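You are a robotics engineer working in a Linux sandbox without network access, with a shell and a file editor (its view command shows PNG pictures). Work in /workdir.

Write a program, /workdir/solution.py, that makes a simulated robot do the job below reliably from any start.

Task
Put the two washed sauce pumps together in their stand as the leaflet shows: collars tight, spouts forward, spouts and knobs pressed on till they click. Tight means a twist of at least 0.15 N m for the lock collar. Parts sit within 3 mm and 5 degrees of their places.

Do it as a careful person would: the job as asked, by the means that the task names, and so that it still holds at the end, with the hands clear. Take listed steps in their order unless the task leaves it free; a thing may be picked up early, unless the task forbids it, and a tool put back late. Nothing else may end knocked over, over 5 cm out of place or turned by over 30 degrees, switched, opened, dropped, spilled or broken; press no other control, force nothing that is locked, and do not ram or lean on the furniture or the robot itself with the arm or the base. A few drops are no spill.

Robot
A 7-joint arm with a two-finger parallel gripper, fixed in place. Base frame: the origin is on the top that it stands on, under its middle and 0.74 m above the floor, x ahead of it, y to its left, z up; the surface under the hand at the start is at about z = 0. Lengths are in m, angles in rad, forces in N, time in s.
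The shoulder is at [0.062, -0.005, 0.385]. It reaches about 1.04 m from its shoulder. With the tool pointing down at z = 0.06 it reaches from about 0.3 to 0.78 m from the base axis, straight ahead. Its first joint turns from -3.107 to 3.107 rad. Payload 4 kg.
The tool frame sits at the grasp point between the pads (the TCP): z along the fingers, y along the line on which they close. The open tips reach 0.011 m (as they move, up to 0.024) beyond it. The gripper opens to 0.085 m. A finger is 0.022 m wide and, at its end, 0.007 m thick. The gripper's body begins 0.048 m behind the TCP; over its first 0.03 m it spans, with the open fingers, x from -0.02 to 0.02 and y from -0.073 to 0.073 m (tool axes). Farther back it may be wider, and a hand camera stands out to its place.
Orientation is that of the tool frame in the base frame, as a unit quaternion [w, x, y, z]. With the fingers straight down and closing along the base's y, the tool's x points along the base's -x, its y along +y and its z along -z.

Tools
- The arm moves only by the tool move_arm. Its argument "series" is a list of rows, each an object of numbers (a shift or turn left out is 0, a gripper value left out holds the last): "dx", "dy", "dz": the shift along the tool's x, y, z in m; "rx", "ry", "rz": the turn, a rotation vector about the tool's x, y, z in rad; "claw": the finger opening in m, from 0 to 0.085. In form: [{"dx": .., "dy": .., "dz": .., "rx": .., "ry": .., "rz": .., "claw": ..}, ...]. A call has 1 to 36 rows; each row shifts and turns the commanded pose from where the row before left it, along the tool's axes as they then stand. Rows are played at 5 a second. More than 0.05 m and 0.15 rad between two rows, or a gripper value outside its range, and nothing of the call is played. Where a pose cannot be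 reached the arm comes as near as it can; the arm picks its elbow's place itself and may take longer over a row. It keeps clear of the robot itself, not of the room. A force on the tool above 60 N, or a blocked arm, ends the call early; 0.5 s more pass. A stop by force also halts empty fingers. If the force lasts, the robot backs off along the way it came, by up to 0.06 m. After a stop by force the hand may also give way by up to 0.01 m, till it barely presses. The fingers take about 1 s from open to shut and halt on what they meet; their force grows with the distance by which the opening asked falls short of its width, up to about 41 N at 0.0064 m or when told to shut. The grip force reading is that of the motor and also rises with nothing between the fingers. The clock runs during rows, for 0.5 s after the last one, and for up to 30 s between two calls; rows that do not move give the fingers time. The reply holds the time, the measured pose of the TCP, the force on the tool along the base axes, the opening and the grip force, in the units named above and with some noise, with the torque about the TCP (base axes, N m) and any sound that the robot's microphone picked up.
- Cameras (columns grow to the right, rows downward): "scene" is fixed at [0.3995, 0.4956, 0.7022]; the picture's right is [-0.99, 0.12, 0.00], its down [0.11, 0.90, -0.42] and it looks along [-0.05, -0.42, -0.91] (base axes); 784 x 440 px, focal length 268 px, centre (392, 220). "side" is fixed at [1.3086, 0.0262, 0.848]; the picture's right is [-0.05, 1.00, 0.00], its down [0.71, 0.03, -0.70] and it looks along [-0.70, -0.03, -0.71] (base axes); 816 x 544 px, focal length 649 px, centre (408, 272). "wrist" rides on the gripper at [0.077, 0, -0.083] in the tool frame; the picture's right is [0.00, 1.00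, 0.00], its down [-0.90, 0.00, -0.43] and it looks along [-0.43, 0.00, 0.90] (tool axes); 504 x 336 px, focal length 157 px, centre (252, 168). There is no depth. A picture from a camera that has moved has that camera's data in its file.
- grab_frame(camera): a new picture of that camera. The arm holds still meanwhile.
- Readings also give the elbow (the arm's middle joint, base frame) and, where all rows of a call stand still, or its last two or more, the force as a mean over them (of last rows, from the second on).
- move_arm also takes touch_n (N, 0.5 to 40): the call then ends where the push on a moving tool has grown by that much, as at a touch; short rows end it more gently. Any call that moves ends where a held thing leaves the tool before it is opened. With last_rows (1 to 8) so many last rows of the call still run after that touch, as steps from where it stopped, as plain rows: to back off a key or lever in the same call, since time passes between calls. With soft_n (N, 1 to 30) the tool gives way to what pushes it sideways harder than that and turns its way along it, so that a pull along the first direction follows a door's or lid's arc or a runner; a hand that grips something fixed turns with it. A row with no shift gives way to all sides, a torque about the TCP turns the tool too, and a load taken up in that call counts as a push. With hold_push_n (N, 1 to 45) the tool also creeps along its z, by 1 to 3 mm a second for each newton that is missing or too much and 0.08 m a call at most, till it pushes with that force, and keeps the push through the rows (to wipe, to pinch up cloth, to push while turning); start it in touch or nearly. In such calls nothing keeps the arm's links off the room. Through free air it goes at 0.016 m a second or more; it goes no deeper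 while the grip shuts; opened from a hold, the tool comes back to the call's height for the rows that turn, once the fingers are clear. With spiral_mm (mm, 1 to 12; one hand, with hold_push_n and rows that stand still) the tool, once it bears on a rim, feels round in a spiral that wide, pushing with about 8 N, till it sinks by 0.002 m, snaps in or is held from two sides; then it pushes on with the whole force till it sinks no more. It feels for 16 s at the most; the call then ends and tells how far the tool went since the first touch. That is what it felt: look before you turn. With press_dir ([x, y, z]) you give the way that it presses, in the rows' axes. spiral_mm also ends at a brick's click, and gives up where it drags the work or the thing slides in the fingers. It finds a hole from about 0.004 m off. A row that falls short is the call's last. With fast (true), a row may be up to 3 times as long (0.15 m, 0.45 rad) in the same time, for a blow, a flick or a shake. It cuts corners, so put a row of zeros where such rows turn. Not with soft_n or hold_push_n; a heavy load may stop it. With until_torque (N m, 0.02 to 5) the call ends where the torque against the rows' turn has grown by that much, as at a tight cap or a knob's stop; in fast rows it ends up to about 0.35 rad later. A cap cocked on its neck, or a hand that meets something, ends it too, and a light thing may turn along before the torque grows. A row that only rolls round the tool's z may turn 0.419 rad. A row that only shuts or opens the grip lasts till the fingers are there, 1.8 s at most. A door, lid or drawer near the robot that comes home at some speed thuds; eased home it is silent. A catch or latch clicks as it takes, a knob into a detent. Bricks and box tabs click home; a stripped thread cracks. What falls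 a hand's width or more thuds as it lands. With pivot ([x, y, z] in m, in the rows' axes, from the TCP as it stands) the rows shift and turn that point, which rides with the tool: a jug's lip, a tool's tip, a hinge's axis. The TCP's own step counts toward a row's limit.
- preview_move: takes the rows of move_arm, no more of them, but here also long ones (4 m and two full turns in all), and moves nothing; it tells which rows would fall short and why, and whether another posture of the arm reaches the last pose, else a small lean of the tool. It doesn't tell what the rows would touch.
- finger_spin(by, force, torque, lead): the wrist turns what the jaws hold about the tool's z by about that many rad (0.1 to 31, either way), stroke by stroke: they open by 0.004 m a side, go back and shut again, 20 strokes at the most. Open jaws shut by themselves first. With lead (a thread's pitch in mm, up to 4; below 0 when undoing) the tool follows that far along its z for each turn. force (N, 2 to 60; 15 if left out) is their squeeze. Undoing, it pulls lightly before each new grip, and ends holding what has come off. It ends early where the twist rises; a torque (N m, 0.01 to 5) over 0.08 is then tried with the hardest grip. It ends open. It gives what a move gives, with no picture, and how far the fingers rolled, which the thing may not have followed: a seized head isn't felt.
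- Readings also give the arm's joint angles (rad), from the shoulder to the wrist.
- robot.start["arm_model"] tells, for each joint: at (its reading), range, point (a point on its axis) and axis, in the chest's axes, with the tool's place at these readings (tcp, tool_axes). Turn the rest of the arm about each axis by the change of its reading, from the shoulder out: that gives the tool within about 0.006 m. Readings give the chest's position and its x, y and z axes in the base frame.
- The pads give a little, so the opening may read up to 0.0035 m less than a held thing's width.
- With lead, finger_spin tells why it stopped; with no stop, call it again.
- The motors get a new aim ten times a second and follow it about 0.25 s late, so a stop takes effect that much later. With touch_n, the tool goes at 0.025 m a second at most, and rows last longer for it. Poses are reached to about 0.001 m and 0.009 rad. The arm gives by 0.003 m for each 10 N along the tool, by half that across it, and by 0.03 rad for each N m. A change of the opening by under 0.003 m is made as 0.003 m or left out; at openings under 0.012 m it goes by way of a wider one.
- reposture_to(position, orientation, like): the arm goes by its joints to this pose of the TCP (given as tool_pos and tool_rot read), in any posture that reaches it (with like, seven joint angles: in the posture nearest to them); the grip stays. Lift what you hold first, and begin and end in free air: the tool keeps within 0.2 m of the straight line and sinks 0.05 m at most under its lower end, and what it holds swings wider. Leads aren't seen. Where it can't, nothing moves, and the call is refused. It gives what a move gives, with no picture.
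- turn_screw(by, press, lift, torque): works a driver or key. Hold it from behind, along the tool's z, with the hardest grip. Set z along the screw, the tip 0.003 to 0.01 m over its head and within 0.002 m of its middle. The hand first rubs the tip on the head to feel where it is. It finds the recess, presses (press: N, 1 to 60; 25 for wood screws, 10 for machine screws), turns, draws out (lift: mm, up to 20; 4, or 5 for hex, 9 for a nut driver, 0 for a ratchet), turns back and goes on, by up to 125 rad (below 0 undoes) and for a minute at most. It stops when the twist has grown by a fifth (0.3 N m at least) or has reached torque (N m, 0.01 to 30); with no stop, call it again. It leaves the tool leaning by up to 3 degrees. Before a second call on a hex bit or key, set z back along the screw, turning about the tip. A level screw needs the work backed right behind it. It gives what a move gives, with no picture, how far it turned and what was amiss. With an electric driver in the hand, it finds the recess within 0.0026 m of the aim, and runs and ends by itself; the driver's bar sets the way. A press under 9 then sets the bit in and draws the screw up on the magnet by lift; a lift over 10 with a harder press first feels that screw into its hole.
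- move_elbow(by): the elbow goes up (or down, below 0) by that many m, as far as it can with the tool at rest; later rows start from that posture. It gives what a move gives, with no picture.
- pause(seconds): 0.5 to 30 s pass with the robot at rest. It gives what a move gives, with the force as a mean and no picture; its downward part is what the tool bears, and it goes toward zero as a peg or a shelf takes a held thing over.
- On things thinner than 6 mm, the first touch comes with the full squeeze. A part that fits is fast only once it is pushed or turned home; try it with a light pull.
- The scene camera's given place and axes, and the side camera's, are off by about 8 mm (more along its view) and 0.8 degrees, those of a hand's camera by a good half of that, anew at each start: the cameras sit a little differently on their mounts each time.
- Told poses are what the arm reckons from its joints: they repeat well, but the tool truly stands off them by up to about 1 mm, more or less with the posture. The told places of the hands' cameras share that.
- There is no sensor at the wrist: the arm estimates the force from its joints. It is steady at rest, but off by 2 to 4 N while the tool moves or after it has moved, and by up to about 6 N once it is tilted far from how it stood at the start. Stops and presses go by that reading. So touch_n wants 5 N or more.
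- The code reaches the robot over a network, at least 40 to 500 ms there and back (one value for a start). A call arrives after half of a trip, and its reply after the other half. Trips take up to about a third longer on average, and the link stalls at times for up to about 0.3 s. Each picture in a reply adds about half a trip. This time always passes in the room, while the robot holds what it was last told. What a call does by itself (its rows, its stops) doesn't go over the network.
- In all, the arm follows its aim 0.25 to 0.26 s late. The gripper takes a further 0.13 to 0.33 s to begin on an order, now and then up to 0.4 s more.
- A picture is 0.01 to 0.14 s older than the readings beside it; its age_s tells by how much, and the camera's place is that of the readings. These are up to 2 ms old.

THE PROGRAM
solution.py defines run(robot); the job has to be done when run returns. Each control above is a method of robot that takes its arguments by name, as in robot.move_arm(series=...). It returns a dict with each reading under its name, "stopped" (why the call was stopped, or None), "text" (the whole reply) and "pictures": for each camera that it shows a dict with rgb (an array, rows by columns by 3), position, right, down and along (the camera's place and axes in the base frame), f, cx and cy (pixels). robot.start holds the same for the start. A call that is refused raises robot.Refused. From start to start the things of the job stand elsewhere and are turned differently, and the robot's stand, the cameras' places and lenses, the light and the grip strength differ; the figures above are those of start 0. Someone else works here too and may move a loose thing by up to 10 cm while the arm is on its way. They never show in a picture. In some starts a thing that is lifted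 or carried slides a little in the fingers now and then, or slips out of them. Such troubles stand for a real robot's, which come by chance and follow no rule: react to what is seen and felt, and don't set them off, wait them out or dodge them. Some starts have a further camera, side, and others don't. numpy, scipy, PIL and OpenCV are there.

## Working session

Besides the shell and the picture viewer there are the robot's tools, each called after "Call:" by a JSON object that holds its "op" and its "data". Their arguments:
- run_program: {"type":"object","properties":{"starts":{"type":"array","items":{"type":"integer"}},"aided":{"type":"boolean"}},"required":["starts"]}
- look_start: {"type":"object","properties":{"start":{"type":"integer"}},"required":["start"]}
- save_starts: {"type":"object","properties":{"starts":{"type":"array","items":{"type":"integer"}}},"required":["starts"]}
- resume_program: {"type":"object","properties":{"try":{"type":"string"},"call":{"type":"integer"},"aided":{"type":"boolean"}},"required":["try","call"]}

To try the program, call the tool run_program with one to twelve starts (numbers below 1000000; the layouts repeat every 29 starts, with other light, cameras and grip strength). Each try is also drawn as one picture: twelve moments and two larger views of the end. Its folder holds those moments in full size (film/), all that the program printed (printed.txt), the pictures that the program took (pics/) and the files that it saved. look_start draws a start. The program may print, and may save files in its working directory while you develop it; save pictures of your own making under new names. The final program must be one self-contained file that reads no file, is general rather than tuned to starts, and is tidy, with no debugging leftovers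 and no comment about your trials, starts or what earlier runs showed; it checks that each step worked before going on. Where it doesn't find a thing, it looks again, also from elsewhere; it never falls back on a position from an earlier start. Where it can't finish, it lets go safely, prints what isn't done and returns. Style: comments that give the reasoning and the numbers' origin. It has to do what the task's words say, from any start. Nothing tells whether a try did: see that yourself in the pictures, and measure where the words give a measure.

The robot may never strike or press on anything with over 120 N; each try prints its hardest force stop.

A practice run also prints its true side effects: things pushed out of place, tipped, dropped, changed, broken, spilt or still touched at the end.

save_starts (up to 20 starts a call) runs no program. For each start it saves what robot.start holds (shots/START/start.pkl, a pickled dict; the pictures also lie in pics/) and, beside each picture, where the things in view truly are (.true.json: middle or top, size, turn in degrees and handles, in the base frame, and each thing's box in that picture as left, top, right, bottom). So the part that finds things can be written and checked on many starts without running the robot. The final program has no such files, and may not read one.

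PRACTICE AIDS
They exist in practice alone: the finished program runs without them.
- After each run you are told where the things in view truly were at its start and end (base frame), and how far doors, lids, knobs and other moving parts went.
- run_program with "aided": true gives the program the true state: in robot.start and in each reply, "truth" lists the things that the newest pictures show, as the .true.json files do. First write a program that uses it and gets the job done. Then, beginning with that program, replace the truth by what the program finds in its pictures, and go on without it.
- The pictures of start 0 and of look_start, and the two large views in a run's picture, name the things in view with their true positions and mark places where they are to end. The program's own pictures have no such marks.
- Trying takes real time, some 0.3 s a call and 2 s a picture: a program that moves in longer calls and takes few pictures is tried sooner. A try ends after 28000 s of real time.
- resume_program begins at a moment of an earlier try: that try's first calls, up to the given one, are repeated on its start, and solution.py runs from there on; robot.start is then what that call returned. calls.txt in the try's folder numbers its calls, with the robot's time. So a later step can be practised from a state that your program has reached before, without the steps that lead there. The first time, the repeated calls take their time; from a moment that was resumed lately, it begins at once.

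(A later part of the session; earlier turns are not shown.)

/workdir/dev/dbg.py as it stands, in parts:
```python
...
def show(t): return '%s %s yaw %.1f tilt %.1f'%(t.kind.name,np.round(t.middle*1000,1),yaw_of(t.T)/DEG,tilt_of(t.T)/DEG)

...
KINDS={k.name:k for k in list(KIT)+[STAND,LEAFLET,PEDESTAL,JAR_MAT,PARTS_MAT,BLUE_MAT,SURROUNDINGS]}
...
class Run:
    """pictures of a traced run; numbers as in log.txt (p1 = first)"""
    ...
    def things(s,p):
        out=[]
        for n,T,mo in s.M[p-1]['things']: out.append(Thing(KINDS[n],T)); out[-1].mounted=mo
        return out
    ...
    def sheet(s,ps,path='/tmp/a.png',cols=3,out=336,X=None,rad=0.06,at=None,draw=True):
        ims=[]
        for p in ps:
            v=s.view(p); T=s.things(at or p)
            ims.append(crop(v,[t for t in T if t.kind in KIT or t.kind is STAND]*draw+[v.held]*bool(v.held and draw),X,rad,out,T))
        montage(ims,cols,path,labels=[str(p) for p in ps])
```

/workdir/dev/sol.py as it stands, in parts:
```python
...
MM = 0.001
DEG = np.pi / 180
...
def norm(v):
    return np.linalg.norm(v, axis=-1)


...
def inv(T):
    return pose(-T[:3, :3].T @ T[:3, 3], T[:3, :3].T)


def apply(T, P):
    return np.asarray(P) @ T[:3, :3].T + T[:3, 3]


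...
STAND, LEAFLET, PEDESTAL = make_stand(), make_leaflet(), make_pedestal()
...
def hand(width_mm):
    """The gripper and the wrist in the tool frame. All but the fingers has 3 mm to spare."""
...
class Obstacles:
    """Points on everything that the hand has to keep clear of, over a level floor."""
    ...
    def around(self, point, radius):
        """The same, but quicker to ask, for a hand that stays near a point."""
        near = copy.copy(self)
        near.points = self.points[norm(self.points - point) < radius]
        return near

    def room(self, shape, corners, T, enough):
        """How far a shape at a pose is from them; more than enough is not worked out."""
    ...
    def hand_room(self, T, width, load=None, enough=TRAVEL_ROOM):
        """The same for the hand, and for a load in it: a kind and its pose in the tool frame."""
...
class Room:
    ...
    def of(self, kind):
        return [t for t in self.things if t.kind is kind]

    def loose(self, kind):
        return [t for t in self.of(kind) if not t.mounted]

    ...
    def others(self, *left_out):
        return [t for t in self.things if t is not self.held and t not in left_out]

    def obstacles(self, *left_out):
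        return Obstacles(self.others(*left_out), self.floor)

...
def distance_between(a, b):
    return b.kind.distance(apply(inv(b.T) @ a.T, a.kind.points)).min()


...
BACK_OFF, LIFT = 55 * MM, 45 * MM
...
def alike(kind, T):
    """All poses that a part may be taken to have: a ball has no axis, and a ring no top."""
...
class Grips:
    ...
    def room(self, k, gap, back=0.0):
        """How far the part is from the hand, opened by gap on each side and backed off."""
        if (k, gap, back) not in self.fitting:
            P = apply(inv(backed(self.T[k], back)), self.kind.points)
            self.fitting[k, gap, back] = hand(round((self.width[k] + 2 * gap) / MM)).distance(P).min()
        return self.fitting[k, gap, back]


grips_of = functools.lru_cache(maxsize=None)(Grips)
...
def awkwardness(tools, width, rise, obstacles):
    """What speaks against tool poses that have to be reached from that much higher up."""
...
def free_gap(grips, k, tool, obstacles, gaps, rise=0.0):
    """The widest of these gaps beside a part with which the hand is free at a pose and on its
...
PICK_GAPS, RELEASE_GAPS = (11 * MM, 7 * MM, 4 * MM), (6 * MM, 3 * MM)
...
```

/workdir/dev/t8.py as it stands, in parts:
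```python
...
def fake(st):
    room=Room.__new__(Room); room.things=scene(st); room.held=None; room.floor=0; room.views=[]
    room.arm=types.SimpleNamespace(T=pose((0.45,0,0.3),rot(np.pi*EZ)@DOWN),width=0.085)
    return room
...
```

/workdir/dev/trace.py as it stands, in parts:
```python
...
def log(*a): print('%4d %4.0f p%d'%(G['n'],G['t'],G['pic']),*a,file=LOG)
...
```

Call:
{"op": "run_program", "data": {"starts": [159,145,154,151], "aided": true}}

```text
start 159: the program ran to its end; ended at 1543 s after 1038 calls; force stops 0; side effects: none; picture: runs/028_start159/film.png
truly, at the start (base frame, m): sauce jar middle [0.482, -0.688, 0.062], turned 26.0 degrees; pump cover middle [0.174, -0.771, 0.029], turned 79.0 degrees; valve ball middle [0.524, -0.388, 0.009], turned -150.0 degrees; pump plunger middle [0.24, -0.173, 0.077], turned -90.0 degrees; portion ring middle [0.419, 0.101, 0.008], turned 134.0 degrees; outlet valve middle [0.265, -0.215, 0.011], turned 8.0 degrees; sauce jar middle [0.483, -0.47, 0.06], turned 3.0 degrees; pump cover middle [0.207, -0.418, 0.055], turned 171.0 degrees; valve ball middle [0.213, -0.233, 0.009], turned 76.0 degrees; pump plunger middle [0.24, -0.114, 0.077], turned -90.0 degrees; portion ring middle [0.222, -0.3, 0.008], turned 72.0 degrees; outlet valve middle [0.514, -0.084, 0.011], turned -47.0 degrees; lock collar middle [0.4, -0.093, 0.017], turned -90.0 degrees; ketchup knob middle [0.4, -0.02, 0.021], turned -90.0 degrees; sauce spout middle [0.459, -0.303, 0.013], turned 14.0 degrees; lock collar middle [0.338, -0.065, 0.017], turned -87.0 degrees
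truly, at the end (base frame, m): sauce jar middle [0.335, -0.291, 0.062], turned 90.0 degrees; pump cover middle [0.335, -0.291, 0.081], turned 90.0 degrees; valve ball middle [0.316, -0.29, 0.041], turned 24.0 degrees; pump plunger middle [0.318, -0.39, 0.123], turned 18.0 degrees; portion ring middle [0.316, -0.291, 0.149], turned -153.0 degrees; sauce jar middle [0.336, -0.389, 0.062], turned 90.0 degrees; pump cover middle [0.336, -0.39, 0.081], turned 90.0 degrees; valve ball middle [0.319, -0.39, 0.041], turned -119.0 degrees; pump plunger middle [0.316, -0.291, 0.123], turned -154.0 degrees; portion ring middle [0.317, -0.389, 0.149], turned 84.0 degrees; outlet valve middle [0.367, -0.291, 0.131], turned -106.0 degrees; lock collar middle [0.318, -0.39, 0.132], turned 144.0 degrees; ketchup knob middle [0.318, -0.39, 0.195], turned 132.0 degrees; sauce spout middle [0.393, -0.39, 0.152], turned 90.0 degrees; lock collar middle [0.317, -0.291, 0.132], turned 11.0 degrees; mustard knob middle [0.316, -0.291, 0.195], turned -127.0 degrees
Trying again, as the spout is not forward and clicked on.
Both pumps are assembled.

start 145: the program ran to its end; ended at 1703 s after 903 calls; force stops 0; side effects: none; picture: runs/028_start145/film.png
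truly, at the start (base frame, m): sauce jar middle [0.312, -0.343, 0.06], turned -44.0 degrees; pump cover middle [0.16, -0.207, 0.055], turned 79.0 degrees; valve ball middle [0.518, 0.449, 0.009], turned -45.0 degrees; pump plunger middle [0.542, 0.203, 0.077], turned -135.0 degrees; portion ring middle [0.618, -0.052, 0.008], turned 85.0 degrees; outlet valve middle [0.722, 0.09, 0.019], turned 140.0 degrees; sauce jar middle [0.433, -0.141, 0.062], turned 31.0 degrees; pump cover middle [0.307, -0.024, 0.063], turned -115.0 degrees; pump plunger middle [0.584, 0.245, 0.077], turned -135.0 degrees; portion ring middle [0.39, 0.079, 0.008], turned -1.0 degrees; outlet valve middle [0.807, 0.073, 0.011], turned -91.0 degrees; lock collar middle [0.712, 0.146, 0.017], turned -135.0 degrees; ketchup knob middle [0.764, 0.198, 0.021], turned -135.0 degrees; sauce spout middle [0.628, 0.281, 0.04], turned 45.0 degrees; lock collar middle [0.677, 0.211, 0.017], turned -179.0 degrees; mustard knob middle [0.617, 0.146, 0.021], turned -135.0 degrees
truly, at the end (base frame, m): sauce jar middle [0.526, 0.052, 0.062], turned 45.0 degrees; pump cover middle [0.527, 0.052, 0.081], turned 46.0 degrees; valve ball middle [0.515, 0.064, 0.041], turned -52.0 degrees; pump plunger middle [0.445, -0.005, 0.123], turned 171.0 degrees; portion ring middle [0.514, 0.065, 0.149], turned -71.0 degrees; outlet valve middle [0.482, -0.042, 0.132], turned 98.0 degrees; sauce jar middle [0.458, -0.017, 0.062], turned 45.0 degrees; pump cover middle [0.458, -0.018, 0.081], turned 45.0 degrees; pump plunger middle [0.514, 0.065, 0.123], turned 171.0 degrees; portion ring middle [0.445, -0.005, 0.149], turned -148.0 degrees; outlet valve middle [0.551, 0.029, 0.132], turned 22.0 degrees;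 lock collar middle [0.445, -0.005, 0.132], turned -160.0 degrees; ketchup knob middle [0.445, -0.005, 0.195], turned 171.0 degrees; sauce spout middle [0.498, -0.059, 0.152], turned 44.0 degrees; lock collar middle [0.514, 0.065, 0.132], turned 58.0 degrees; mustard knob middle [0.514, 0.065, 0.195], turned -134.0 degrees
Both pumps are assembled.

start 154: the program ran to its end; ended at 1457 s after 884 calls; force stops 0; side effects: none; picture: runs/028_start154/film.png
truly, at the start (base frame, m): sauce jar middle [0.792, 0.078, 0.058], turned 48.0 degrees; pump cover middle [0.757, -0.288, 0.063], turned 41.0 degrees; valve ball middle [0.507, -0.061, 0.009], turned 154.0 degrees; pump plunger middle [0.433, 0.048, 0.077], turned -45.0 degrees; portion ring middle [0.631, 0.223, 0.012], turned -83.0 degrees; outlet valve middle [0.374, 0.349, 0.011], turned -44.0 degrees; sauce jar middle [0.944, -0.265, 0.054], turned 113.0 degrees; pump cover middle [0.704, -0.149, 0.063], turned 133.0 degrees; valve ball middle [0.528, 0.359, 0.009], turned 130.0 degrees; pump plunger middle [0.392, 0.089, 0.077], turned -45.0 degrees; portion ring middle [0.582, 0.271, 0.013], turned -55.0 degrees; outlet valve middle [0.545, 0.083, 0.011], turned -55.0 degrees; lock collar middle [0.49, 0.217, 0.017], turned -45.0 degrees; ketchup knob middle [0.438, 0.269, 0.021], turned -45.0 degrees; sauce spout middle [0.227, 0.21, 0.013], turned 1.0 degrees; lock collar middle [0.435, 0.171, 0.017], turned -45.0 degrees
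truly, at the end (base frame, m): sauce jar middle [0.654, -0.037, 0.062], turned 135.0 degrees; pump cover middle [0.585, 0.032, 0.081], turned 135.0 degrees; valve ball middle [0.642, -0.049, 0.041], turned 134.0 degrees; pump plunger middle [0.642, -0.05, 0.123], turned -82.0 degrees; portion ring middle [0.642, -0.05, 0.149], turned -25.0 degrees; outlet valve middle [0.608, 0.055, 0.131], turned 89.0 degrees; sauce jar middle [0.585, 0.032, 0.062], turned 135.0 degrees; pump cover middle [0.655, -0.037, 0.081], turned 136.0 degrees; valve ball middle [0.571, 0.02, 0.041], turned -16.0 degrees; pump plunger middle [0.572, 0.019, 0.123], turned -48.0 degrees; portion ring middle [0.572, 0.019, 0.149], turned -43.0 degrees; outlet valve middle [0.678, -0.013, 0.131], turned -118.0 degrees; lock collar middle [0.572, 0.019, 0.132], turned -163.0 degrees; ketchup knob middle [0.642, -0.05, 0.195], turned 95.0 degrees; sauce spout middle [0.625, 0.072, 0.152], turned 136.0 degrees; lock collar middle [0.642, -0.05, 0.132], turned -97.0 degrees
Trying again, as the spout is not forward and clicked on.
Both pumps are assembled.

start 151: the program ran to its end; ended at 1048 s after 733 calls; force stops 0; side effects: none; picture: runs/028_start151/film.png
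truly, at the start (base frame, m): sauce jar middle [0.856, -0.201, 0.06], turned 3.0 degrees; pump cover middle [0.769, -0.355, 0.055], turned 158.0 degrees; valve ball middle [0.563, 0.139, 0.009], turned -54.0 degrees; pump plunger middle [0.379, 0.036, 0.077], turned -41.0 degrees; portion ring middle [0.248, 0.19, 0.013], turned -150.0 degrees; outlet valve middle [0.675, 0.094, 0.011], turned -10.0 degrees; sauce jar middle [0.779, -0.069, 0.062], turned -17.0 degrees; pump cover middle [0.616, -0.185, 0.063], turned 139.0 degrees; valve ball middle [0.712, 0.114, 0.009], turned -7.0 degrees; pump plunger middle [0.334, 0.074, 0.077], turned -41.0 degrees; portion ring middle [0.432, -0.04, 0.008], turned 123.0 degrees; outlet valve middle [0.448, 0.046, 0.007], turned 51.0 degrees; lock collar middle [0.423, 0.21, 0.017], turned -41.0 degrees; ketchup knob middle [0.367, 0.257, 0.021], turned -41.0 degrees; sauce spout middle [0.295, 0.115, 0.04], turned 139.0 degrees; lock collar middle [0.371, 0.159, 0.017], turned -41.0 degrees
truly, at the end (base frame, m): sauce jar middle [0.514, 0.031, 0.062], turned -45.0 degrees; pump cover middle [0.514, 0.031, 0.081], turned 135.0 degrees; valve ball middle [0.569, -0.049, 0.041], turned 74.0 degrees; pump plunger middle [0.57, -0.05, 0.123], turned -60.0 degrees; portion ring middle [0.501, 0.018, 0.149], turned 96.0 degrees; outlet valve middle [0.606, -0.014, 0.131], turned -84.0 degrees; sauce jar middle [0.583, -0.037, 0.062], turned 135.0 degrees; pump cover middle [0.583, -0.037, 0.081], turned 135.0 degrees; valve ball middle [0.501, 0.018, 0.041], turned 112.0 degrees; pump plunger middle [0.501, 0.018, 0.123], turned 137.0 degrees; portion ring middle [0.57, -0.05, 0.149], turned -170.0 degrees; outlet valve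 middle [0.448, 0.046, 0.007], turned 51.0 degrees; lock collar middle [0.501, 0.018, 0.132], turned -76.0 degrees; ketchup knob middle [0.57, -0.05, 0.195], turned 84.0 degrees; sauce spout middle [0.294, 0.115, 0.04], turned 139.0 degrees; lock collar middle [0.57, -0.05, 0.132], turned 127.0 degrees
Trying again, as no grip on the valve was found.
Trying again, as no grip on the valve was found.
Trying again, as no grip on the valve was found.
Trying again, as no grip on the valve was found.
Trying again, as no grip on the valve was found.
Trying again, as no grip on the valve was found.
Stopped, as no grip on the valve was found. Not done: valve in place (yellow knob pump), spout in place (red knob pump), spout forward and pressed on (red knob pump), spout in place (yellow knob pump), spout forward and pressed on (yellow knob pump), centred at the end (red knob pump), centred at the end (yellow knob pump).
```

```bash
cd /workdir; cat > dev/sum.sh <<'E'
#!/bin/bash
for d in "$@"; do echo "#### $d"; grep -v "inhand\|aim mouth\|measured\| way\|took" $d/log.txt | awk '/!!|RECOV|ELBOW|end|MAKE|hunted|Trace|Error/ || (/HEARD/ && !/snap/) || (/plan/ && $5>7) || (/short/ && ($5>3||$5<-3)) || (/seen/ && substr($NF,2)<0.47) || /survey/' | cut -c1-170 | head -${N:-40}; done
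E
chmod +x dev/sum.sh; dev/sum.sh runs/028_*
```

```text
#### runs/028_start145
  61  124 p15 survey [] [-0.8 2.1 -5.2]
 226  416 p43 HEARD thud
 770 1467 p125  plan 28.7 w11 lean 45/45 open 33/23 -> jar mat rest t108
 801 1526 p130  plan 13.3 w30 lean 48/60 open 52/42 -> parts mat rest t0
 882 1664 p138 == centred at the end red  real 1453
 901 1699 p140 == centred at the end yel  real 1492
 903 1703 p140 end real 1493
#### runs/028_start151
  61   92 p15 survey [] [-0.6 0.6 -2.3]
  69  109 p17  no plan
 227  312 p45 HEARD thud
 261  349 p51 HEARD thud
 683  992 p115  no plan
 683  992 p115 MAKE ROOM
 683  992 p115 !! make_room no grip on the valve was found
 683  992 p115 RECOVER no grip on the valve was found
 691 1001 p117  no plan
 691 1001 p117 MAKE ROOM
 691 1001 p117 !! make_room no grip on the valve was found
 691 1001 p117 RECOVER no grip on the valve was found
 699 1009 p119  no plan
 699 1009 p119 MAKE ROOM
 699 1009 p119 !! make_room no grip on the valve was found
 699 1009 p119 RECOVER no grip on the valve was found
 707 1017 p121  no plan
 707 1017 p121 MAKE ROOM
 707 1017 p121 !! make_room no grip on the valve was found
 707 1017 p121 RECOVER no grip on the valve was found
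 715 1025 p123  no plan
 715 1025 p123 MAKE ROOM
 715 1025 p123 !! make_room no grip on the valve was found
 715 1025 p123 RECOVER no grip on the valve was found
 723 1033 p125  no plan
 723 1033 p125 MAKE ROOM
 723 1033 p125 !! make_room no grip on the valve was found
 723 1033 p125 RECOVER no grip on the valve was found
 731 1041 p127  no plan
 731 1041 p127 MAKE ROOM
 731 1041 p127 !! make_room no grip on the valve was found
 731 1041 p127 RECOVER no grip on the valve was found
 733 1048 p127 end real 1000
#### runs/028_start154
  61  106 p15 survey [] [3.0 -1.5 3.5]
 105  174 p23  plan 18.0 w3 lean 60/60 open 25/15 -> jar mat rest t0
 108  179 p24 ELBOW [374.7 -275.1 335.0] [-0.7  1.7 -1.3  0.5  0.3  0.6  1.3]
 283  430 p54 HEARD thud
 765 1273 p128  plan 14.5 w30 lean 48/61 open 52/42 -> cover rest t1
 826 1365 p137 RECOVER the spout is not forward and clicked on
 850 1403 p139 == centred at the end red  real 1338
 850 1403 p139 == centred at the end yel  real 1338
 884 1457 p143 end real 1389
#### runs/028_start159
  61  101 p15 survey [] [2.5 1.1 4.5]
 128  197 p26  no plan
 240  348 p46  plan 21.6 w33 lean 21/17 open 55/45 -> stand rest t81
 268  394 p50  plan 10.1 w33 lean 6/76 open 41/45 -> jar
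 342  489 p59 HEARD thud
 376  529 p65 HEARD thud
 853 1291 p135  plan 21.5 w30 lean 3/3 open 52/42 -> jar mat rest t108
 884 1336 p140  plan 13.4 w30 lean 48/60 open 52/42 -> cover rest t0
 954 1427 p149 RECOVER the spout is not forward and clicked on
1017 1514 p157 == centred at the end red  real 1454
1017 1514 p157 == centred at the end yel  real 1454
1038 1543 p159 end real 1484
```

```bash
cd /workdir && head -8 runs/028_start151/log.txt | cut -c1-150; echo; sed -n '/ 765 1273/,$p' runs/028_start154/log.txt | cut -c1-170; awk '$1>=803 && $1<=850' runs/028_start154/moves.txt; echo; sed -n '/ 884 1336/,$p' runs/028_start159/log.txt | cut -c1-170;  awk '$1>=930 && $1<=980' runs/028_start159/moves.txt; sed -n '/p2[5-7] /p' runs/028_start159/log.txt; cd dev; python3 -c "
from dbg import *
R=Run('028_start151'); R.sheet([16,17,114,115],X=(0.448,0.046,0.007),rad=0.09,cols=4,out=400)"
```

```text
  61   92 p15 survey [] [-0.6 0.6 -2.3]
  61   92 p15 == clear_round_stand  real 118
  69  109 p17  seen valve [449.4 47.2 6.9] y-37 t90.0 err[1.4 1.2 -0.1] b0.65
  69  109 p17  no plan
  69  109 p17 == jar in place red  real 137
  77  124 p19  seen jar [779.7 -67.5 62.4] y73 t0.5 err[0.7 1.5 0.4] b0.72
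  79  128 p19  plan 1.8 w58 lean 15/15 open 80/70 -> stand
  87  138 p20  took jar [779.7 -67.5 62.4] y73 t0.5 err[0.7 1.5 0.4] moved [-0.1 0.0 0.0] w58.0

 765 1273 p128  plan 14.5 w30 lean 48/61 open 52/42 -> cover rest t1
 773 1285 p129  took spout [226.3 210.0 13.1] y89 t107.7 err[-0.7 0.0 0.1] moved [0.1 0.1 -0.0] w29.9
 773 1285 p129  way 42 foot [45, 34, 27, 46, 79, 134, 193, 228, 176]
 776 1292 p130  inhand spout [632.0 55.5 206.7] y-2 t2.4 err[0.0 0.5 -0.3] d [0.2 0.0 0.4] [-3.1  1.4  1.8] s0.57
 776 1292 p130  aim mouth [-0.3 0.6 21.0] seat [-0.3 0.6 -0.0]
 779 1295 p131  inhand spout [632.0 55.4 206.7] y0 t1.6 err[-0.0 0.4 -1.3] d [-0.0 0.0 0.4] [-0.7  0.4  0.4] s0.59
 779 1295 p131  aim mouth [-0.3 0.1 20.9] seat [-0.3 0.1 -0.1]
 784 1302 p131  short 0.5 off [0.4 -0.7]
 794 1314 p133  seen spout [633.0 55.2 151.9] y-1 t2.2 err[-1.0 0.2 -1.1] b0.63
 800 1323 p135  measured cover [585.3 31.4 81.3] y46 t1.0 err[-0.7 0.4 0.3] off[-0.5 -1.2]
 800 1323 p135  accept spout [633.4 55.6 151.4] y-1 t2.0 err[-0.6 0.6 -1.6] rel [0.7 -0.6 0.6] -47.1 b0.56
 800 1323 p135 == spout forward and pressed on yel  real 1200
 802 1328 p135  plan 0.3 w11 lean 1/1 open 33/23 -> cover
 826 1365 p137  measured cover [586.0 30.6 81.3] y46 t0.9 err[-1.0 -0.4 0.3] off[-0.6 -2.2]
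 826 1365 p137  accept spout [624.3 74.5 151.6] y50 t2.0 err[-1.7 -1.5 -0.4] rel [1.2 0.1 0.7] 4.1 b0.51
 826 1365 p137 RECOVER the spout is not forward and clicked on
 828 1371 p137  plan 0.3 w11 lean 1/1 open 33/23 -> cover
 838 1388 p137 HEARD snap
 850 1403 p139  measured cover [586.6 30.5 81.4] y45 t0.9 err[-0.4 -0.5 0.4] off[-0.2 -2.7]
 850 1403 p139  accept spout [626.8 71.7 151.2] y46 t1.1 err[-0.2 0.7 -0.8] rel [0.5 -0.3 0.0] 1.1 b0.51
 850 1403 p139 == centred at the end red  real 1338
 850 1403 p139 == centred at the end yel  real 1338
 852 1410 p139  plan 4.4 w62 lean 44/44 open 84/74 -> cover
 866 1430 p141  measured cover [585.3 33.4 81.5] y46 t0.0 err[0.3 0.4 0.5] off[1.7 0.5]
 868 1434 p141  plan 4.4 w62 lean 45/45 open 84/74 -> cover
 882 1454 p143  measured cover [584.5 32.1 81.5] y45 t0.0 err[-0.5 0.1 0.5] off[0.3 0.2]
 884 1457 p143 end real 1389
803 1331.9 move_arm 14 {'touch_n': 11} [614.3 56.7 189.0] F [0.5, 0.4, 0.4] w32.9 e0.68   
804 1332.8 move_arm 1  [614.2 56.7 189.8] F [0.3, 0.1, -0.3] w32.9 e0.68   
805 1333.8 move_arm 1  [614.3 55.1 188.8] F [0.3, 0.8, -0.6] w32.9 e0.68   
806 1334.8 move_arm 1  [614.3 56.5 190.3] F [-0.1, -0.2, -0.6] w32.9 e0.68   
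807 1336.9 move_arm 1  [614.3 56.4 190.4] F [-0.1, -0.4, -0.7] w10.8 e0.68   
808 1339.3 move_arm 8  [611.5 60.9 189.9] F [0.6, -1.7, 3.1] w10.8 e0.68   
809 1340.3 move_arm 1  [611.5 60.9 189.9] F [0.6, -1.5, 3.1] w10.8 e0.68   
810 1341.3 move_arm 1  [611.7 59.6 189.9] F [0.8, -0.3, 2.6] w10.8 e0.68   
811 1342.3 move_arm 1  [611.6 60.7 189.9] F [-0.5, -1.3, 5.1] w10.8 e0.68   
812 1344.9 move_arm 9 {'hold_push_n': 32} [614.8 60.9 188.4] F [-6.8, -2.3, 31.4] w11.3 e0.68   
813 1347.5 move_arm 9 {'hold_push_n': 45} [615.3 61.1 177.2] F [-9.6, -0.6, 44.2] w10.8 e0.68   
814 1349.1 move_arm 4  [615.7 60.9 177.2] F [-11.8, -0.9, 50.4] w10.8 e0.68   
815 1350.0 move_arm 1  [615.4 61.0 177.2] F [-5.4, -0.7, 32.5] w10.8 e0.68   
816 1351.1 move_arm 1  [615.4 61.0 177.3] F [-2.0, 0.0, 21.5] w10.8 e0.68   
817 1352.1 move_arm 1  [615.2 61.0 177.5] F [-0.2, 0.1, 15.1] w10.8 e0.68   
818 1353.1 move_arm 1  [614.8 61.0 177.6] F [0.5, 0.2, 11.8] w10.8 e0.68   
819 1355.6 move_arm 1  [614.7 61.0 178.5] F [-0.4, 0.6, -1.3] w22.8 e0.68   
820 1357.4 move_arm 5  [611.7 62.2 225.6] F [0.1, -1.5, -0.7] w22.8 e0.70   
821 1358.7 pause 0 {'seconds': 0.5} [611.5 62.0 225.1] F [0.2, -1.5, -0.6] w22.8 e0.69   
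824 1363.8 move_arm 17  [573.3 82.9 214.0] F [0.6, 0.4, 0.3] w22.8 e0.67   
825 1365.1 pause 0 {'seconds': 0.5} [573.3 83.0 214.5] F [0.4, 0.4, 0.5] w22.8 e0.67   
828 1371.3 move_arm 17  [610.7 58.3 244.9] F [-0.1, 0.5, 0.8] w32.9 e0.70   
829 1374.8 move_arm 14 {'touch_n': 11} [609.8 56.4 189.6] F [0.8, -0.3, 0.6] w32.9 e0.68   
830 1375.9 move_arm 1  [610.9 57.3 190.2] F [0.4, -0.6, -0.3] w32.9 e0.68   
831 1376.8 move_arm 1  [609.7 56.4 189.6] F [0.7, 0.0, -0.6] w32.9 e0.68   
832 1377.9 move_arm 1  [610.5 56.9 189.5] F [0.3, -0.7, -1.3] w32.9 e0.68   
833 1379.4 move_arm 1  [610.3 56.8 189.2] F [0.2, -0.2, -1.1] w11.3 e0.68   
834 1380.8 move_arm 3  [610.1 56.5 189.2] F [0.8, 0.9, -0.2] w10.8 e0.68   
835 1381.8 move_arm 1  [610.7 56.6 190.8] F [0.2, 0.3, -0.8] w10.8 e0.68   
836 1382.9 move_arm 1  [610.6 56.5 189.4] F [0.7, -0.2, -0.7] w10.8 e0.68   
837 1385.5 move_arm 9 {'hold_push_n': 32} [613.0 56.5 186.1] F [-7.5, -2.1, 31.1] w10.8 e0.68   
838 1388.1 move_arm 9 {'hold_push_n': 45} [613.5 56.8 177.1] F [-11.5, -2.8, 44.7] w10.8 e0.68 snap  
839 1389.2 move_arm 1  [612.6 56.5 177.0] F [-5.1, -2.6, 27.1] w10.8 e0.68   
840 1390.2 move_arm 1  [612.6 56.5 177.1] F [-3.0, -2.0, 15.6] w10.8 e0.68   
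841 1391.1 move_arm 1  [612.5 56.7 177.2] F [-0.4, -1.8, 8.6] w10.8 e0.68   
842 1392.1 move_arm 1  [612.4 56.6 177.2] F [0.2, -1.5, 5.9] w10.8 e0.68   
843 1393.9 move_arm 1  [612.1 56.2 177.1] F [0.6, -1.2, 1.0] w22.8 e0.68   
844 1395.6 move_arm 5  [611.0 57.5 229.3] F [-0.9, 1.3, -1.2] w22.8 e0.70   
845 1396.9 pause 0 {'seconds': 0.5} [611.0 57.6 229.3] F [-1.0, 1.3, -1.3] w22.8 e0.70   
848 1402.0 move_arm 17  [573.4 83.3 215.1] F [1.9, -0.4, -0.9] w22.8 e0.67   
849 1403.3 pause 0 {'seconds': 0.5} [573.0 83.1 215.3] F [1.8, -0.3, -1.2] w22.8 e0.67   

 884 1336 p140  plan 13.4 w30 lean 48/60 open 52/42 -> cover rest t0
 892 1347 p141  took spout [435.9 -598.7 21.0] y-89 t107.7 err[0.9 1.3 0.0] moved [0.1 0.1 -0.0] w30.0
 892 1347 p141  way 71 foot [52, 52, 94, 121, 150, 195, 228, 234, 177]
 895 1353 p142  inhand spout [383.3 -406.3 207.8] y-50 t1.2 err[0.3 0.7 -1.2] d [0.3 -0.1 -0.3] [ 4.1 -1.4  2.3] s0.68
 895 1353 p142  aim mouth [0.4 0.7 21.0] seat [0.4 0.7 -0.0]
 898 1356 p143  inhand spout [384.2 -405.7 207.6] y-47 t0.6 err[0.2 0.3 -1.4] d [0.1 -0.1 -0.1] [ 1.6 -0.2  0.9] s0.62
 898 1356 p143  aim mouth [0.4 0.5 20.8] seat [0.4 0.5 -0.2]
 913 1372 p143  short 0.6 off [0.4 1.2]
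 923 1385 p145  seen spout [388.5 -402.6 150.5] y-37 t4.8 err[-0.5 1.4 -1.5] b0.58
 929 1393 p147  measured cover [333.5 -388.7 81.9] y-1 t0.2 err[-0.5 0.3 0.9] off[-1.7 -0.5]
 929 1393 p147  accept spout [388.5 -403.7 151.5] y-38 t7.6 err[-0.5 0.3 -0.5] rel [0.3 -0.8 1.2] -37.6 b0.60
 929 1393 p147 == spout forward and pressed on red  real 1270
 931 1398 p147  plan 0.1 w11 lean 0/0 open 33/23 -> cover
 954 1427 p149  measured cover [336.2 -388.7 81.8] y-0 t0.2 err[0.2 0.3 0.8] off[0.9 -0.6]
 954 1427 p149  accept spout [393.6 -395.7 152.1] y-18 t1.4 err[-0.4 1.3 0.1] rel [1.9 -0.1 0.1] -17.2 b0.45
 954 1427 p149 RECOVER the spout is not forward and clicked on
 956 1431 p149  plan 0.0 w11 lean 0/0 open 33/23 -> cover
 967 1448 p149 HEARD snap
 979 1459 p151  measured cover [336.4 -389.1 81.6] y-0 t0.2 err[0.4 0.9 0.6] off[1.1 -1.0]
 979 1459 p151  accept spout [393.3 -389.0 151.9] y-0 t0.9 err[0.3 1.0 -0.1] rel [0.7 -0.0 -0.2] -0.0 b0.49
 979 1459 p151 == spout in place yel  real 1400
 987 1470 p153  seen spout [244.4 -2.6 39.1] y-0 t1.6 b0.55
 989 1478 p153  plan 1.9 w11 lean 30/30 open 33/23 -> cover
 997 1489 p154  took spout [244.6 -2.9 39.1] y-1 t1.6 moved [0.2 -0.3 -0.0] w10.9
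 997 1489 p154  way 34 foot [52, 52, 52, 52, 52, 85, 150, 197, 177]
1000 1493 p155  inhand spout [391.9 -290.1 207.9] y1 t1.5 d [0.2 0.1 0.1] [ 0.1 -1.   0.2] s0.44
1000 1493 p155  aim mouth [0.7 -0.2 21.0] seat [0.7 -0.2 -0.0]
1005 1500 p155  short -0.0 off [0.2 -0.1]
1006 1503 p155 HEARD snap
1017 1514 p157  measured cover [336.4 -291.6 81.6] y1 t0.7 err[0.4 -0.6 0.6] off[1.0 -1.7]
1017 1514 p157  accept spout [392.7 -290.6 150.5] y1 t1.4 rel [0.3 -0.9 -1.7] -0.0 b0.51
1017 1514 p157 == spout forward and pressed on yel  real 1454
1017 1514 p157 == centred at the end red  real 1454
1017 1514 p157 == centred at the end yel  real 1454
1019 1518 p157  plan 6.1 w62 lean 45/45 open 70/74 -> cover
1036 1540 p159  measured cover [335.0 -290.0 81.4] y0 t0.0 err[0.0 1.0 0.4] off[-0.3 0.5]
1038 1543 p159 end real 1484
931 1397.6 move_arm 9  [367.3 -390.4 245.7] F [1.9, -0.7, 1.1] w32.7 e0.73   
932 1401.0 move_arm 14 {'touch_n': 11} [366.6 -390.5 190.3] F [1.1, -0.1, 2.1] w32.7 e0.71   
933 1402.0 move_arm 1  [368.0 -390.3 191.3] F [1.0, -2.3, -1.2] w32.7 e0.71   
934 1402.9 move_arm 1  [367.4 -390.9 190.2] F [0.6, -1.8, 0.7] w32.7 e0.71   
935 1403.7 move_arm 1  [366.9 -389.6 191.5] F [2.8, -0.7, -0.6] w32.7 e0.71   
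936 1405.2 move_arm 1  [367.0 -389.6 191.5] F [2.9, -0.8, -0.7] w10.9 e0.71   
937 1407.2 move_arm 7  [368.0 -388.5 191.5] F [-1.4, 0.6, 2.5] w12.5 e0.70   
938 1408.1 move_arm 1  [367.9 -388.1 191.6] F [-2.0, 1.2, 3.4] w12.5 e0.70   
939 1408.9 move_arm 1  [368.0 -388.9 191.5] F [-1.2, 2.9, 7.5] w12.5 e0.70   
940 1409.8 move_arm 1  [368.1 -388.6 191.4] F [-1.2, 5.2, 10.7] w12.5 e0.70   
941 1412.3 move_arm 9 {'hold_push_n': 32} [367.8 -389.9 179.5] F [-5.6, 6.4, 27.4] w11.6 e0.70   
942 1414.7 move_arm 9 {'hold_push_n': 45} [369.2 -390.2 179.0] F [-7.6, 9.6, 44.6] w11.6 e0.70   
943 1416.2 move_arm 4  [369.5 -390.4 178.9] F [-8.4, 11.9, 52.1] w11.6 e0.70   
944 1417.1 move_arm 1  [369.5 -390.3 178.9] F [-4.7, 8.1, 33.7] w11.6 e0.70   
945 1417.9 move_arm 1  [369.5 -390.1 179.0] F [-1.8, 5.3, 22.5] w11.6 e0.70   
946 1418.8 move_arm 1  [369.4 -389.9 179.0] F [-0.2, 3.9, 16.7] w11.6 e0.70   
947 1420.8 move_arm 1  [368.8 -389.3 179.1] F [1.1, -0.8, 0.1] w22.8 e0.70   
948 1422.5 move_arm 5  [367.8 -390.2 227.0] F [0.2, -1.6, -0.5] w22.8 e0.72   
949 1423.7 pause 0 {'seconds': 0.5} [367.7 -390.2 226.5] F [0.1, -1.5, -0.7] w22.8 e0.72   
952 1425.8 move_arm 5  [292.6 -350.3 273.6] F [0.6, -1.6, -0.9] w22.8 e0.79   
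953 1427.1 pause 0 {'seconds': 0.5} [293.0 -350.4 273.3] F [1.0, -1.6, -0.8] w22.8 e0.79   
956 1430.7 move_arm 6  [371.0 -389.3 245.8] F [1.7, 1.4, 2.1] w32.7 e0.72   
957 1434.2 move_arm 14 {'touch_n': 11} [370.8 -389.4 191.5] F [1.6, -1.2, 3.3] w32.7 e0.70   
958 1435.0 move_arm 1  [370.9 -389.5 190.5] F [1.3, 0.1, 2.0] w32.7 e0.70   
959 1435.9 move_arm 1  [369.6 -388.7 190.3] F [0.1, 0.2, 0.6] w32.7 e0.70   
960 1436.7 move_arm 1  [371.0 -390.2 191.1] F [1.0, 0.6, 1.1] w32.7 e0.70   
961 1438.4 move_arm 1  [371.3 -389.9 191.1] F [0.9, 1.4, 1.2] w10.9 e0.70   
962 1440.1 move_arm 5  [369.6 -389.4 190.9] F [1.8, -0.5, -0.1] w10.9 e0.70   
963 1440.9 move_arm 1  [370.5 -389.3 191.0] F [-2.8, -0.5, 1.3] w10.9 e0.70   
964 1441.8 move_arm 1  [371.2 -388.8 190.9] F [-2.4, -2.2, 1.3] w10.9 e0.70   
965 1442.6 move_arm 1  [370.7 -388.8 190.9] F [-0.1, -2.0, 2.7] w10.9 e0.70   
966 1445.1 move_arm 9 {'hold_push_n': 32} [372.4 -390.0 185.5] F [-4.6, 2.9, 32.0] w10.9 e0.69   
967 1447.5 move_arm 9 {'hold_push_n': 45} [371.7 -390.3 176.7] F [-7.6, 6.8, 44.0] w10.9 e0.69 snap  
968 1448.4 move_arm 1  [371.6 -389.9 176.8] F [-3.9, 3.8, 27.9] w10.9 e0.69   
969 1449.3 move_arm 1  [371.5 -389.8 176.8] F [-1.4, 1.5, 16.3] w10.9 e0.69   
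970 1450.1 move_arm 1  [371.5 -389.6 177.0] F [-0.4, 0.4, 10.8] w10.9 e0.69   
971 1451.0 move_arm 1  [371.5 -389.4 177.0] F [0.6, -0.5, 7.0] w10.9 e0.69   
972 1452.7 move_arm 1  [371.2 -389.3 176.9] F [1.1, -0.3, 1.1] w22.8 e0.69   
973 1454.3 move_arm 5  [370.6 -388.9 230.7] F [0.3, -0.4, -0.5] w22.8 e0.71   
974 1455.5 pause 0 {'seconds': 0.5} [370.8 -388.4 230.1] F [0.6, -0.1, -0.3] w22.8 e0.71   
977 1457.7 move_arm 5  [292.6 -350.4 274.8] F [0.7, -1.7, -0.9] w22.8 e0.78   
978 1459.0 pause 0 {'seconds': 0.5} [292.9 -350.5 274.4] F [1.0, -0.9, -1.0] w22.8 e0.78   
 128  197 p26  seen ring [221.5 -299.9 8.0] y-2 t0.0 err[-0.5 0.1 -0.0] b0.60
 128  197 p26  no plan
 128  197 p26 == jar in place red  real 200
```

View /tmp/a.png

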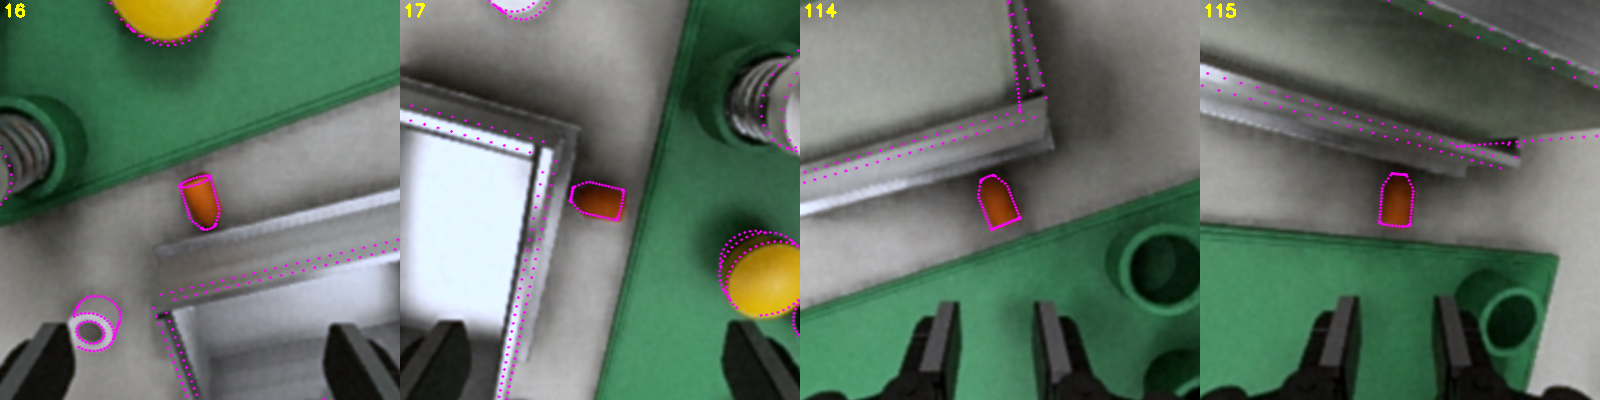

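```bash
cd /workdir && for d in runs/02[4-8]*; do echo -n "$d: "; grep -h snap $d/moves.txt | sed 's/.*move_arm [0-9]* \(.*\) \[.*\] F \[.*, \(.*\)\] w\([0-9.]*\) .*/\2(w\3)/' | tr '\n' ' '; echo; done; cat > dev/t25.py <<'E'
from dbg import *
from t21 import culprit
from t8 import fake
import sol,sys
from collections import Counter
R=Run(sys.argv[1]); room=fake(0); room.things=R.things(int(sys.argv[2])); kind=KINDS[sys.argv[3]]; X=np.array(eval(sys.argv[4]))
th=min(room.loose(kind),key=lambda t:norm(t.middle-X)); print(show(th),np.round(apply(inv(room.of(STAND)[0].T),th.middle)*1000))
print([(t.kind.name,round(1000*distance_between(th,t))) for t in room.others(th) if distance_between(th,t)<0.1])
g=grips_of(kind); obs=room.obstacles(th)
picks=alike(kind,th.T)[:,None]@g.T
c=awkwardness(picks,g.width,LIFT,obs)
print('finite',np.isfinite(c).sum())
def worst(T,w):
    r=[(Obstacles([t]).room(hand(round(w/MM)),hand(round(w/MM)).corners,T,0.02),t.kind.name) for t in room.others(th) if distance_between(th,t)<0.3]
    return min(r)
rows=[]
for i,k in zip(*np.where(np.isfinite(c))):
    if g.room(k,0.6*MM)>=0:
        T=picks[i,k]; r=obs.around(th.middle,0.4).hand_room(T,g.width[k]+0.004,enough=0.003)
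        rows.append((r,i,k))
rows.sort(key=lambda r:-r[0])
for r,i,k in rows[:25]:
    T=picks[i,k]; print('%.1f'%(r*1000),'cost %.1f %.1f'%(c[i,k],g.cost[k]),g.width[k],'lean %.0f'%(np.arccos(-T[2,2])/DEG),np.round(T[2,:2],2),worst(T,g.width[k]+0.004),free_gap(g,k,T,obs,PICK_GAPS,LIFT))
E
cd dev; python3 t25.py 028_start151 18 valve 0.448,0.046,0; python3 t25.py 028_start151 116 valve 0.448,0.046,0; python3 t25.py 028_start159 27 ring 0.22,-0.3,0
```

```text
runs/024_start4: 32.4(w0.0) 44.3(w0.0) 31.2(w10.7) 
runs/025_start8: 
runs/026_start121: 31.4(w0.0) 30.7(w0.0) 
runs/026_start124: 33.2(w0.0) 32.9(w0.0) 36.2(w10.8) 
runs/027_start118: 31.9(w0.0) 31.6(w0.0) 32.6(w10.9) 32.7(w10.9) 
runs/027_start130: 
runs/028_start145: 32.1(w0.0) 32.2(w0.0) 45.9(w10.7) 45.4(w10.7) 
runs/028_start151: 31.6(w0.0) 30.9(w0.0) 
runs/028_start154: 32.8(w0.0) 32.0(w0.0) 31.9(w10.8) 44.7(w10.8) 
runs/028_start159: 31.9(w0.0) 44.3(w0.0) 44.0(w10.9) 32.3(w10.9) 
valve [449.4  47.2   6.9] yaw -37.0 tilt 90.0 [-35. 105.   7.]
[('stand', 9), ('parts mat', 5), ('yellow knob', 48), ('plunger', 94), ('plunger', 46), ('ring', 68)]
finite 1345
-0.0 cost 0.0 1.4 0.013900000000000001 lean 0 [-0.  0.] (np.float64(-3.8170044920727425e-05), 'parts mat') None
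-0.0 cost 0.3 1.4 0.013900000000000001 lean 0 [ 0. -0.] (np.float64(-3.8170044920782936e-05), 'parts mat') None
-0.5 cost 0.3 0.7 0.013900000000000001 lean 0 [ 0. -0.] (np.float64(-0.0004925719825467564), 'parts mat') None
-0.5 cost 0.0 0.7 0.013900000000000001 lean 0 [-0.  0.] (np.float64(-0.0004925719825467564), 'parts mat') None
-1.7 cost 0.3 1.6 0.013900000000000001 lean 15 [0.26 0.  ] (np.float64(-0.0016780564529885744), 'plunger') None
-2.2 cost 0.3 2.2 0.013900000000000001 lean 15 [0.26 0.  ] (np.float64(-0.0022168328373963), 'plunger') None
-3.2 cost 0.3 1.0 0.013900000000000001 lean 15 [0.26 0.  ] (np.float64(-0.0032210238340912647), 'plunger') None
-3.2 cost 0.3 1.6 0.013900000000000001 lean 15 [0.26 0.  ] (np.float64(-0.0032210238340913203), 'plunger') None
-3.2 cost 0.3 0.6 0.013900000000000001 lean 0 [ 0. -0.] (np.float64(-0.0032332103982297515), 'stand') None
-3.2 cost 0.0 0.6 0.013900000000000001 lean 0 [-0.  0.] (np.float64(-0.0032332103982297515), 'stand') None
-3.2 cost 0.3 1.2 0.013900000000000001 lean 0 [ 0. -0.] (np.float64(-0.003233210398229807), 'stand') None
-3.2 cost 0.0 1.2 0.013900000000000001 lean 0 [-0.  0.] (np.float64(-0.003233210398229807), 'stand') None
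-4.0 cost 0.3 2.1 0.013900000000000001 lean 0 [ 0. -0.] (np.float64(-0.003992548226246794), 'parts mat') None
-4.0 cost 0.0 2.1 0.013900000000000001 lean 0 [-0.  0.] (np.float64(-0.003992548226246794), 'parts mat') None
-4.0 cost 0.3 1.5 0.013900000000000001 lean 0 [ 0. -0.] (np.float64(-0.003992560104365914), 'parts mat') None
-4.0 cost 0.0 1.5 0.013900000000000001 lean 0 [-0.  0.] (np.float64(-0.003992560104365914), 'parts mat') None
-5.2 cost 0.3 1.4 0.013900000000000001 lean 15 [0.26 0.  ] (np.float64(-0.005221023834091322), 'plunger') None
-5.5 cost 0.3 1.5 0.013900000000000001 lean 0 [ 0. -0.] (np.float64(-0.005492548226220344), 'parts mat') None
-5.5 cost 0.0 1.5 0.013900000000000001 lean 0 [-0.  0.] (np.float64(-0.005492548226220344), 'parts mat') None
-5.5 cost 0.3 0.9 0.013900000000000001 lean 0 [ 0. -0.] (np.float64(-0.005492560104339458), 'parts mat') None
-5.5 cost 0.0 0.9 0.013900000000000001 lean 0 [-0.  0.] (np.float64(-0.005492560104339458), 'parts mat') None
-6.2 cost 0.4 3.6 0.022 lean 15 [ 0.26 -0.  ] (np.float64(-0.00623798654779301), 'stand') None
-6.2 cost 0.4 3.5 0.022 lean 15 [ 0.26 -0.  ] (np.float64(-0.00623798654779301), 'stand') None
-6.2 cost 0.4 3.5 0.022 lean 15 [ 0.26 -0.  ] (np.float64(-0.00623798654779301), 'stand') None
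-6.2 cost 0.4 3.4 0.022 lean 15 [ 0.26 -0.  ] (np.float64(-0.00623798654779301), 'stand') None
valve [448.5  47.    6.9] yaw -37.3 tilt 90.0 [-36. 106.   7.]
[('stand', 9), ('parts mat', 4), ('cover', 37), ('jar', 17), ('plunger', 58), ('ball', 50)]
finite 155
-1.6 cost 0.9 2.2 0.013900000000000001 lean 30 [0.5 0. ] (np.float64(-0.0016365074514702975), 'parts mat') None
-1.6 cost 0.9 1.6 0.013900000000000001 lean 30 [0.5 0. ] (np.float64(-0.001636507451470353), 'parts mat') None
-2.6 cost 0.9 1.4 0.013900000000000001 lean 30 [0.5 0. ] (np.float64(-0.002617124440239718), 'parts mat') None
-7.9 cost 2.0 2.2 0.013900000000000001 lean 45 [0.71 0.  ] (np.float64(-0.007890459572977696), 'parts mat') None
-7.9 cost 2.0 1.6 0.013900000000000001 lean 45 [0.71 0.  ] (np.float64(-0.007890459572977696), 'parts mat') None
-9.0 cost 2.0 1.5 0.013900000000000001 lean 45 [0.71 0.  ] (np.float64(-0.009016069772005263), 'parts mat') None
-9.0 cost 2.0 2.3 0.013900000000000001 lean 45 [0.71 0.  ] (np.float64(-0.009016069772005319), 'parts mat') None
-10.2 cost 3.2 1.6 0.013900000000000001 lean 45 [-0.71  0.  ] (np.float64(-0.01017211493317853), 'spout') None
-10.3 cost 3.2 2.2 0.013900000000000001 lean 45 [-0.71  0.  ] (np.float64(-0.010319907830359618), 'spout') None
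-10.3 cost 3.2 1.5 0.013900000000000001 lean 45 [-0.71  0.  ] (np.float64(-0.010319907830359645), 'spout') None
-11.8 cost 3.2 2.3 0.013900000000000001 lean 45 [-0.71  0.  ] (np.float64(-0.011819907830359619), 'spout') None
-15.6 cost 3.2 3.4 0.022 lean 45 [-0.71  0.  ] (np.float64(-0.015642385717701615), 'stand') None
-15.6 cost 3.3 3.5 0.022 lean 45 [-0.71  0.  ] (np.float64(-0.015642385717701615), 'stand') None
-15.6 cost 1.9 3.4 0.022 lean 45 [ 0.71 -0.  ] (np.float64(-0.015642385717701615), 'stand') None
-15.6 cost 1.9 3.5 0.022 lean 45 [ 0.71 -0.  ] (np.float64(-0.015642385717701615), 'stand') None
-15.6 cost 3.2 3.4 0.022 lean 45 [-0.71  0.  ] (np.float64(-0.015642385717701615), 'stand') None
-15.6 cost 3.3 3.5 0.022 lean 45 [-0.71  0.  ] (np.float64(-0.015642385717701615), 'stand') None
-15.6 cost 1.9 3.4 0.022 lean 45 [ 0.71 -0.  ] (np.float64(-0.015642385717701615), 'stand') None
-15.6 cost 1.9 3.5 0.022 lean 45 [ 0.71 -0.  ] (np.float64(-0.015642385717701615), 'stand') None
-15.6 cost 3.2 3.4 0.022 lean 45 [-0.71  0.  ] (np.float64(-0.015642385717701615), 'stand') None
-15.6 cost 3.3 3.5 0.022 lean 45 [-0.71  0.  ] (np.float64(-0.015642385717701615), 'stand') None
-15.6 cost 1.9 3.4 0.022 lean 45 [ 0.71 -0.  ] (np.float64(-0.015642385717701615), 'stand') None
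-15.6 cost 1.9 3.5 0.022 lean 45 [ 0.71 -0.  ] (np.float64(-0.015642385717701615), 'stand') None
-15.6 cost 1.9 3.5 0.022 lean 45 [ 0.71 -0.  ] (np.float64(-0.015642385717701615), 'stand') None
-15.6 cost 3.2 3.5 0.022 lean 45 [-0.71  0.  ] (np.float64(-0.015642385717701615), 'stand') None
ring [ 221.5 -299.9    8. ] yaw -1.8 tilt 0.0 [-114.   39.    8.]
[('stand', 40), ('parts mat', 90), ('leaflet', 89), ('ball', 49), ('cover', 12)]
finite 207
3.0 cost 2.8 3.0 0.024 lean 30 [0.5 0. ] (np.float64(0.004663766134440379), 'stand') None
3.0 cost 0.8 2.8 0.024 lean 30 [-0.5 -0. ] (np.float64(0.004037832816826976), 'stand') None
3.0 cost 0.8 2.2 0.024 lean 30 [-0.5 -0. ] (np.float64(0.003221871749675434), 'ball') None
3.0 cost 0.8 3.0 0.024 lean 30 [-0.5 -0. ] (np.float64(0.004786023023467313), 'stand') None
3.0 cost 0.8 2.4 0.024 lean 30 [-0.5 -0. ] (np.float64(0.004264425146611721), 'stand') None
3.0 cost 0.8 1.8 0.024 lean 30 [-0.5 -0. ] (np.float64(0.00392295355698493), 'ball') None
3.0 cost 0.8 3.0 0.024 lean 30 [-0.5 -0. ] (np.float64(0.005834253789788699), 'stand') None
3.0 cost 0.8 2.4 0.024 lean 30 [-0.5 -0. ] (np.float64(0.005132438080103409), 'stand') None
3.0 cost 0.8 1.8 0.024 lean 30 [-0.5 -0. ] (np.float64(0.004322496244141344), 'stand') None
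3.0 cost 0.8 1.2 0.024 lean 30 [-0.5 -0. ] (np.float64(0.0036239860787790554), 'ball') None
3.0 cost 0.8 3.1 0.024 lean 30 [-0.5 -0. ] (np.float64(0.005138578094684064), 'cover') None
3.0 cost 0.8 2.5 0.024 lean 30 [-0.5 -0. ] (np.float64(0.0051385780946841195), 'cover') None
3.0 cost 0.8 1.9 0.024 lean 30 [-0.5 -0. ] (np.float64(0.004571936913297868), 'stand') None
3.0 cost 0.8 1.6 0.024 lean 30 [-0.5 -0. ] (np.float64(0.0042124411299976575), 'stand') None
3.0 cost 0.8 1.5 0.024 lean 30 [-0.5 -0. ] (np.float64(0.0033250186005731736), 'ball') None
3.0 cost 0.8 3.0 0.024 lean 30 [-0.5 -0. ] (np.float64(0.004073693605801608), 'stand') None
2.8 cost 0.8 3.1 0.024 lean 30 [-0.5 -0. ] (np.float64(0.0027787374947336393), 'cover') None
2.8 cost 0.8 2.5 0.024 lean 30 [-0.5 -0. ] (np.float64(0.0027787374947336116), 'cover') None
2.8 cost 2.8 3.1 0.024 lean 30 [0.5 0. ] (np.float64(0.002778737494733584), 'cover') None
2.7 cost 0.8 1.9 0.024 lean 30 [-0.5 -0. ] (np.float64(0.00268582275923641), 'stand') None
2.7 cost 2.8 3.0 0.024 lean 30 [0.5 0. ] (np.float64(0.002663766134440377), 'stand') None
2.7 cost 0.8 3.0 0.024 lean 30 [-0.5 -0. ] (np.float64(0.0026637661344403353), 'stand') None
2.6 cost 0.8 2.4 0.024 lean 30 [-0.5 -0. ] (np.float64(0.0026376562663867303), 'stand') None
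2.6 cost 0.8 1.1 0.024 lean 30 [-0.5 -0. ] (np.float64(0.0026239367932636773), 'ball') None
2.5 cost 0.8 2.4 0.024 lean 30 [-0.5 -0. ] (np.float64(0.002462583004779903), 'stand') Nonegrep: runs/025_start8/moves.txt: No such file or directory
```

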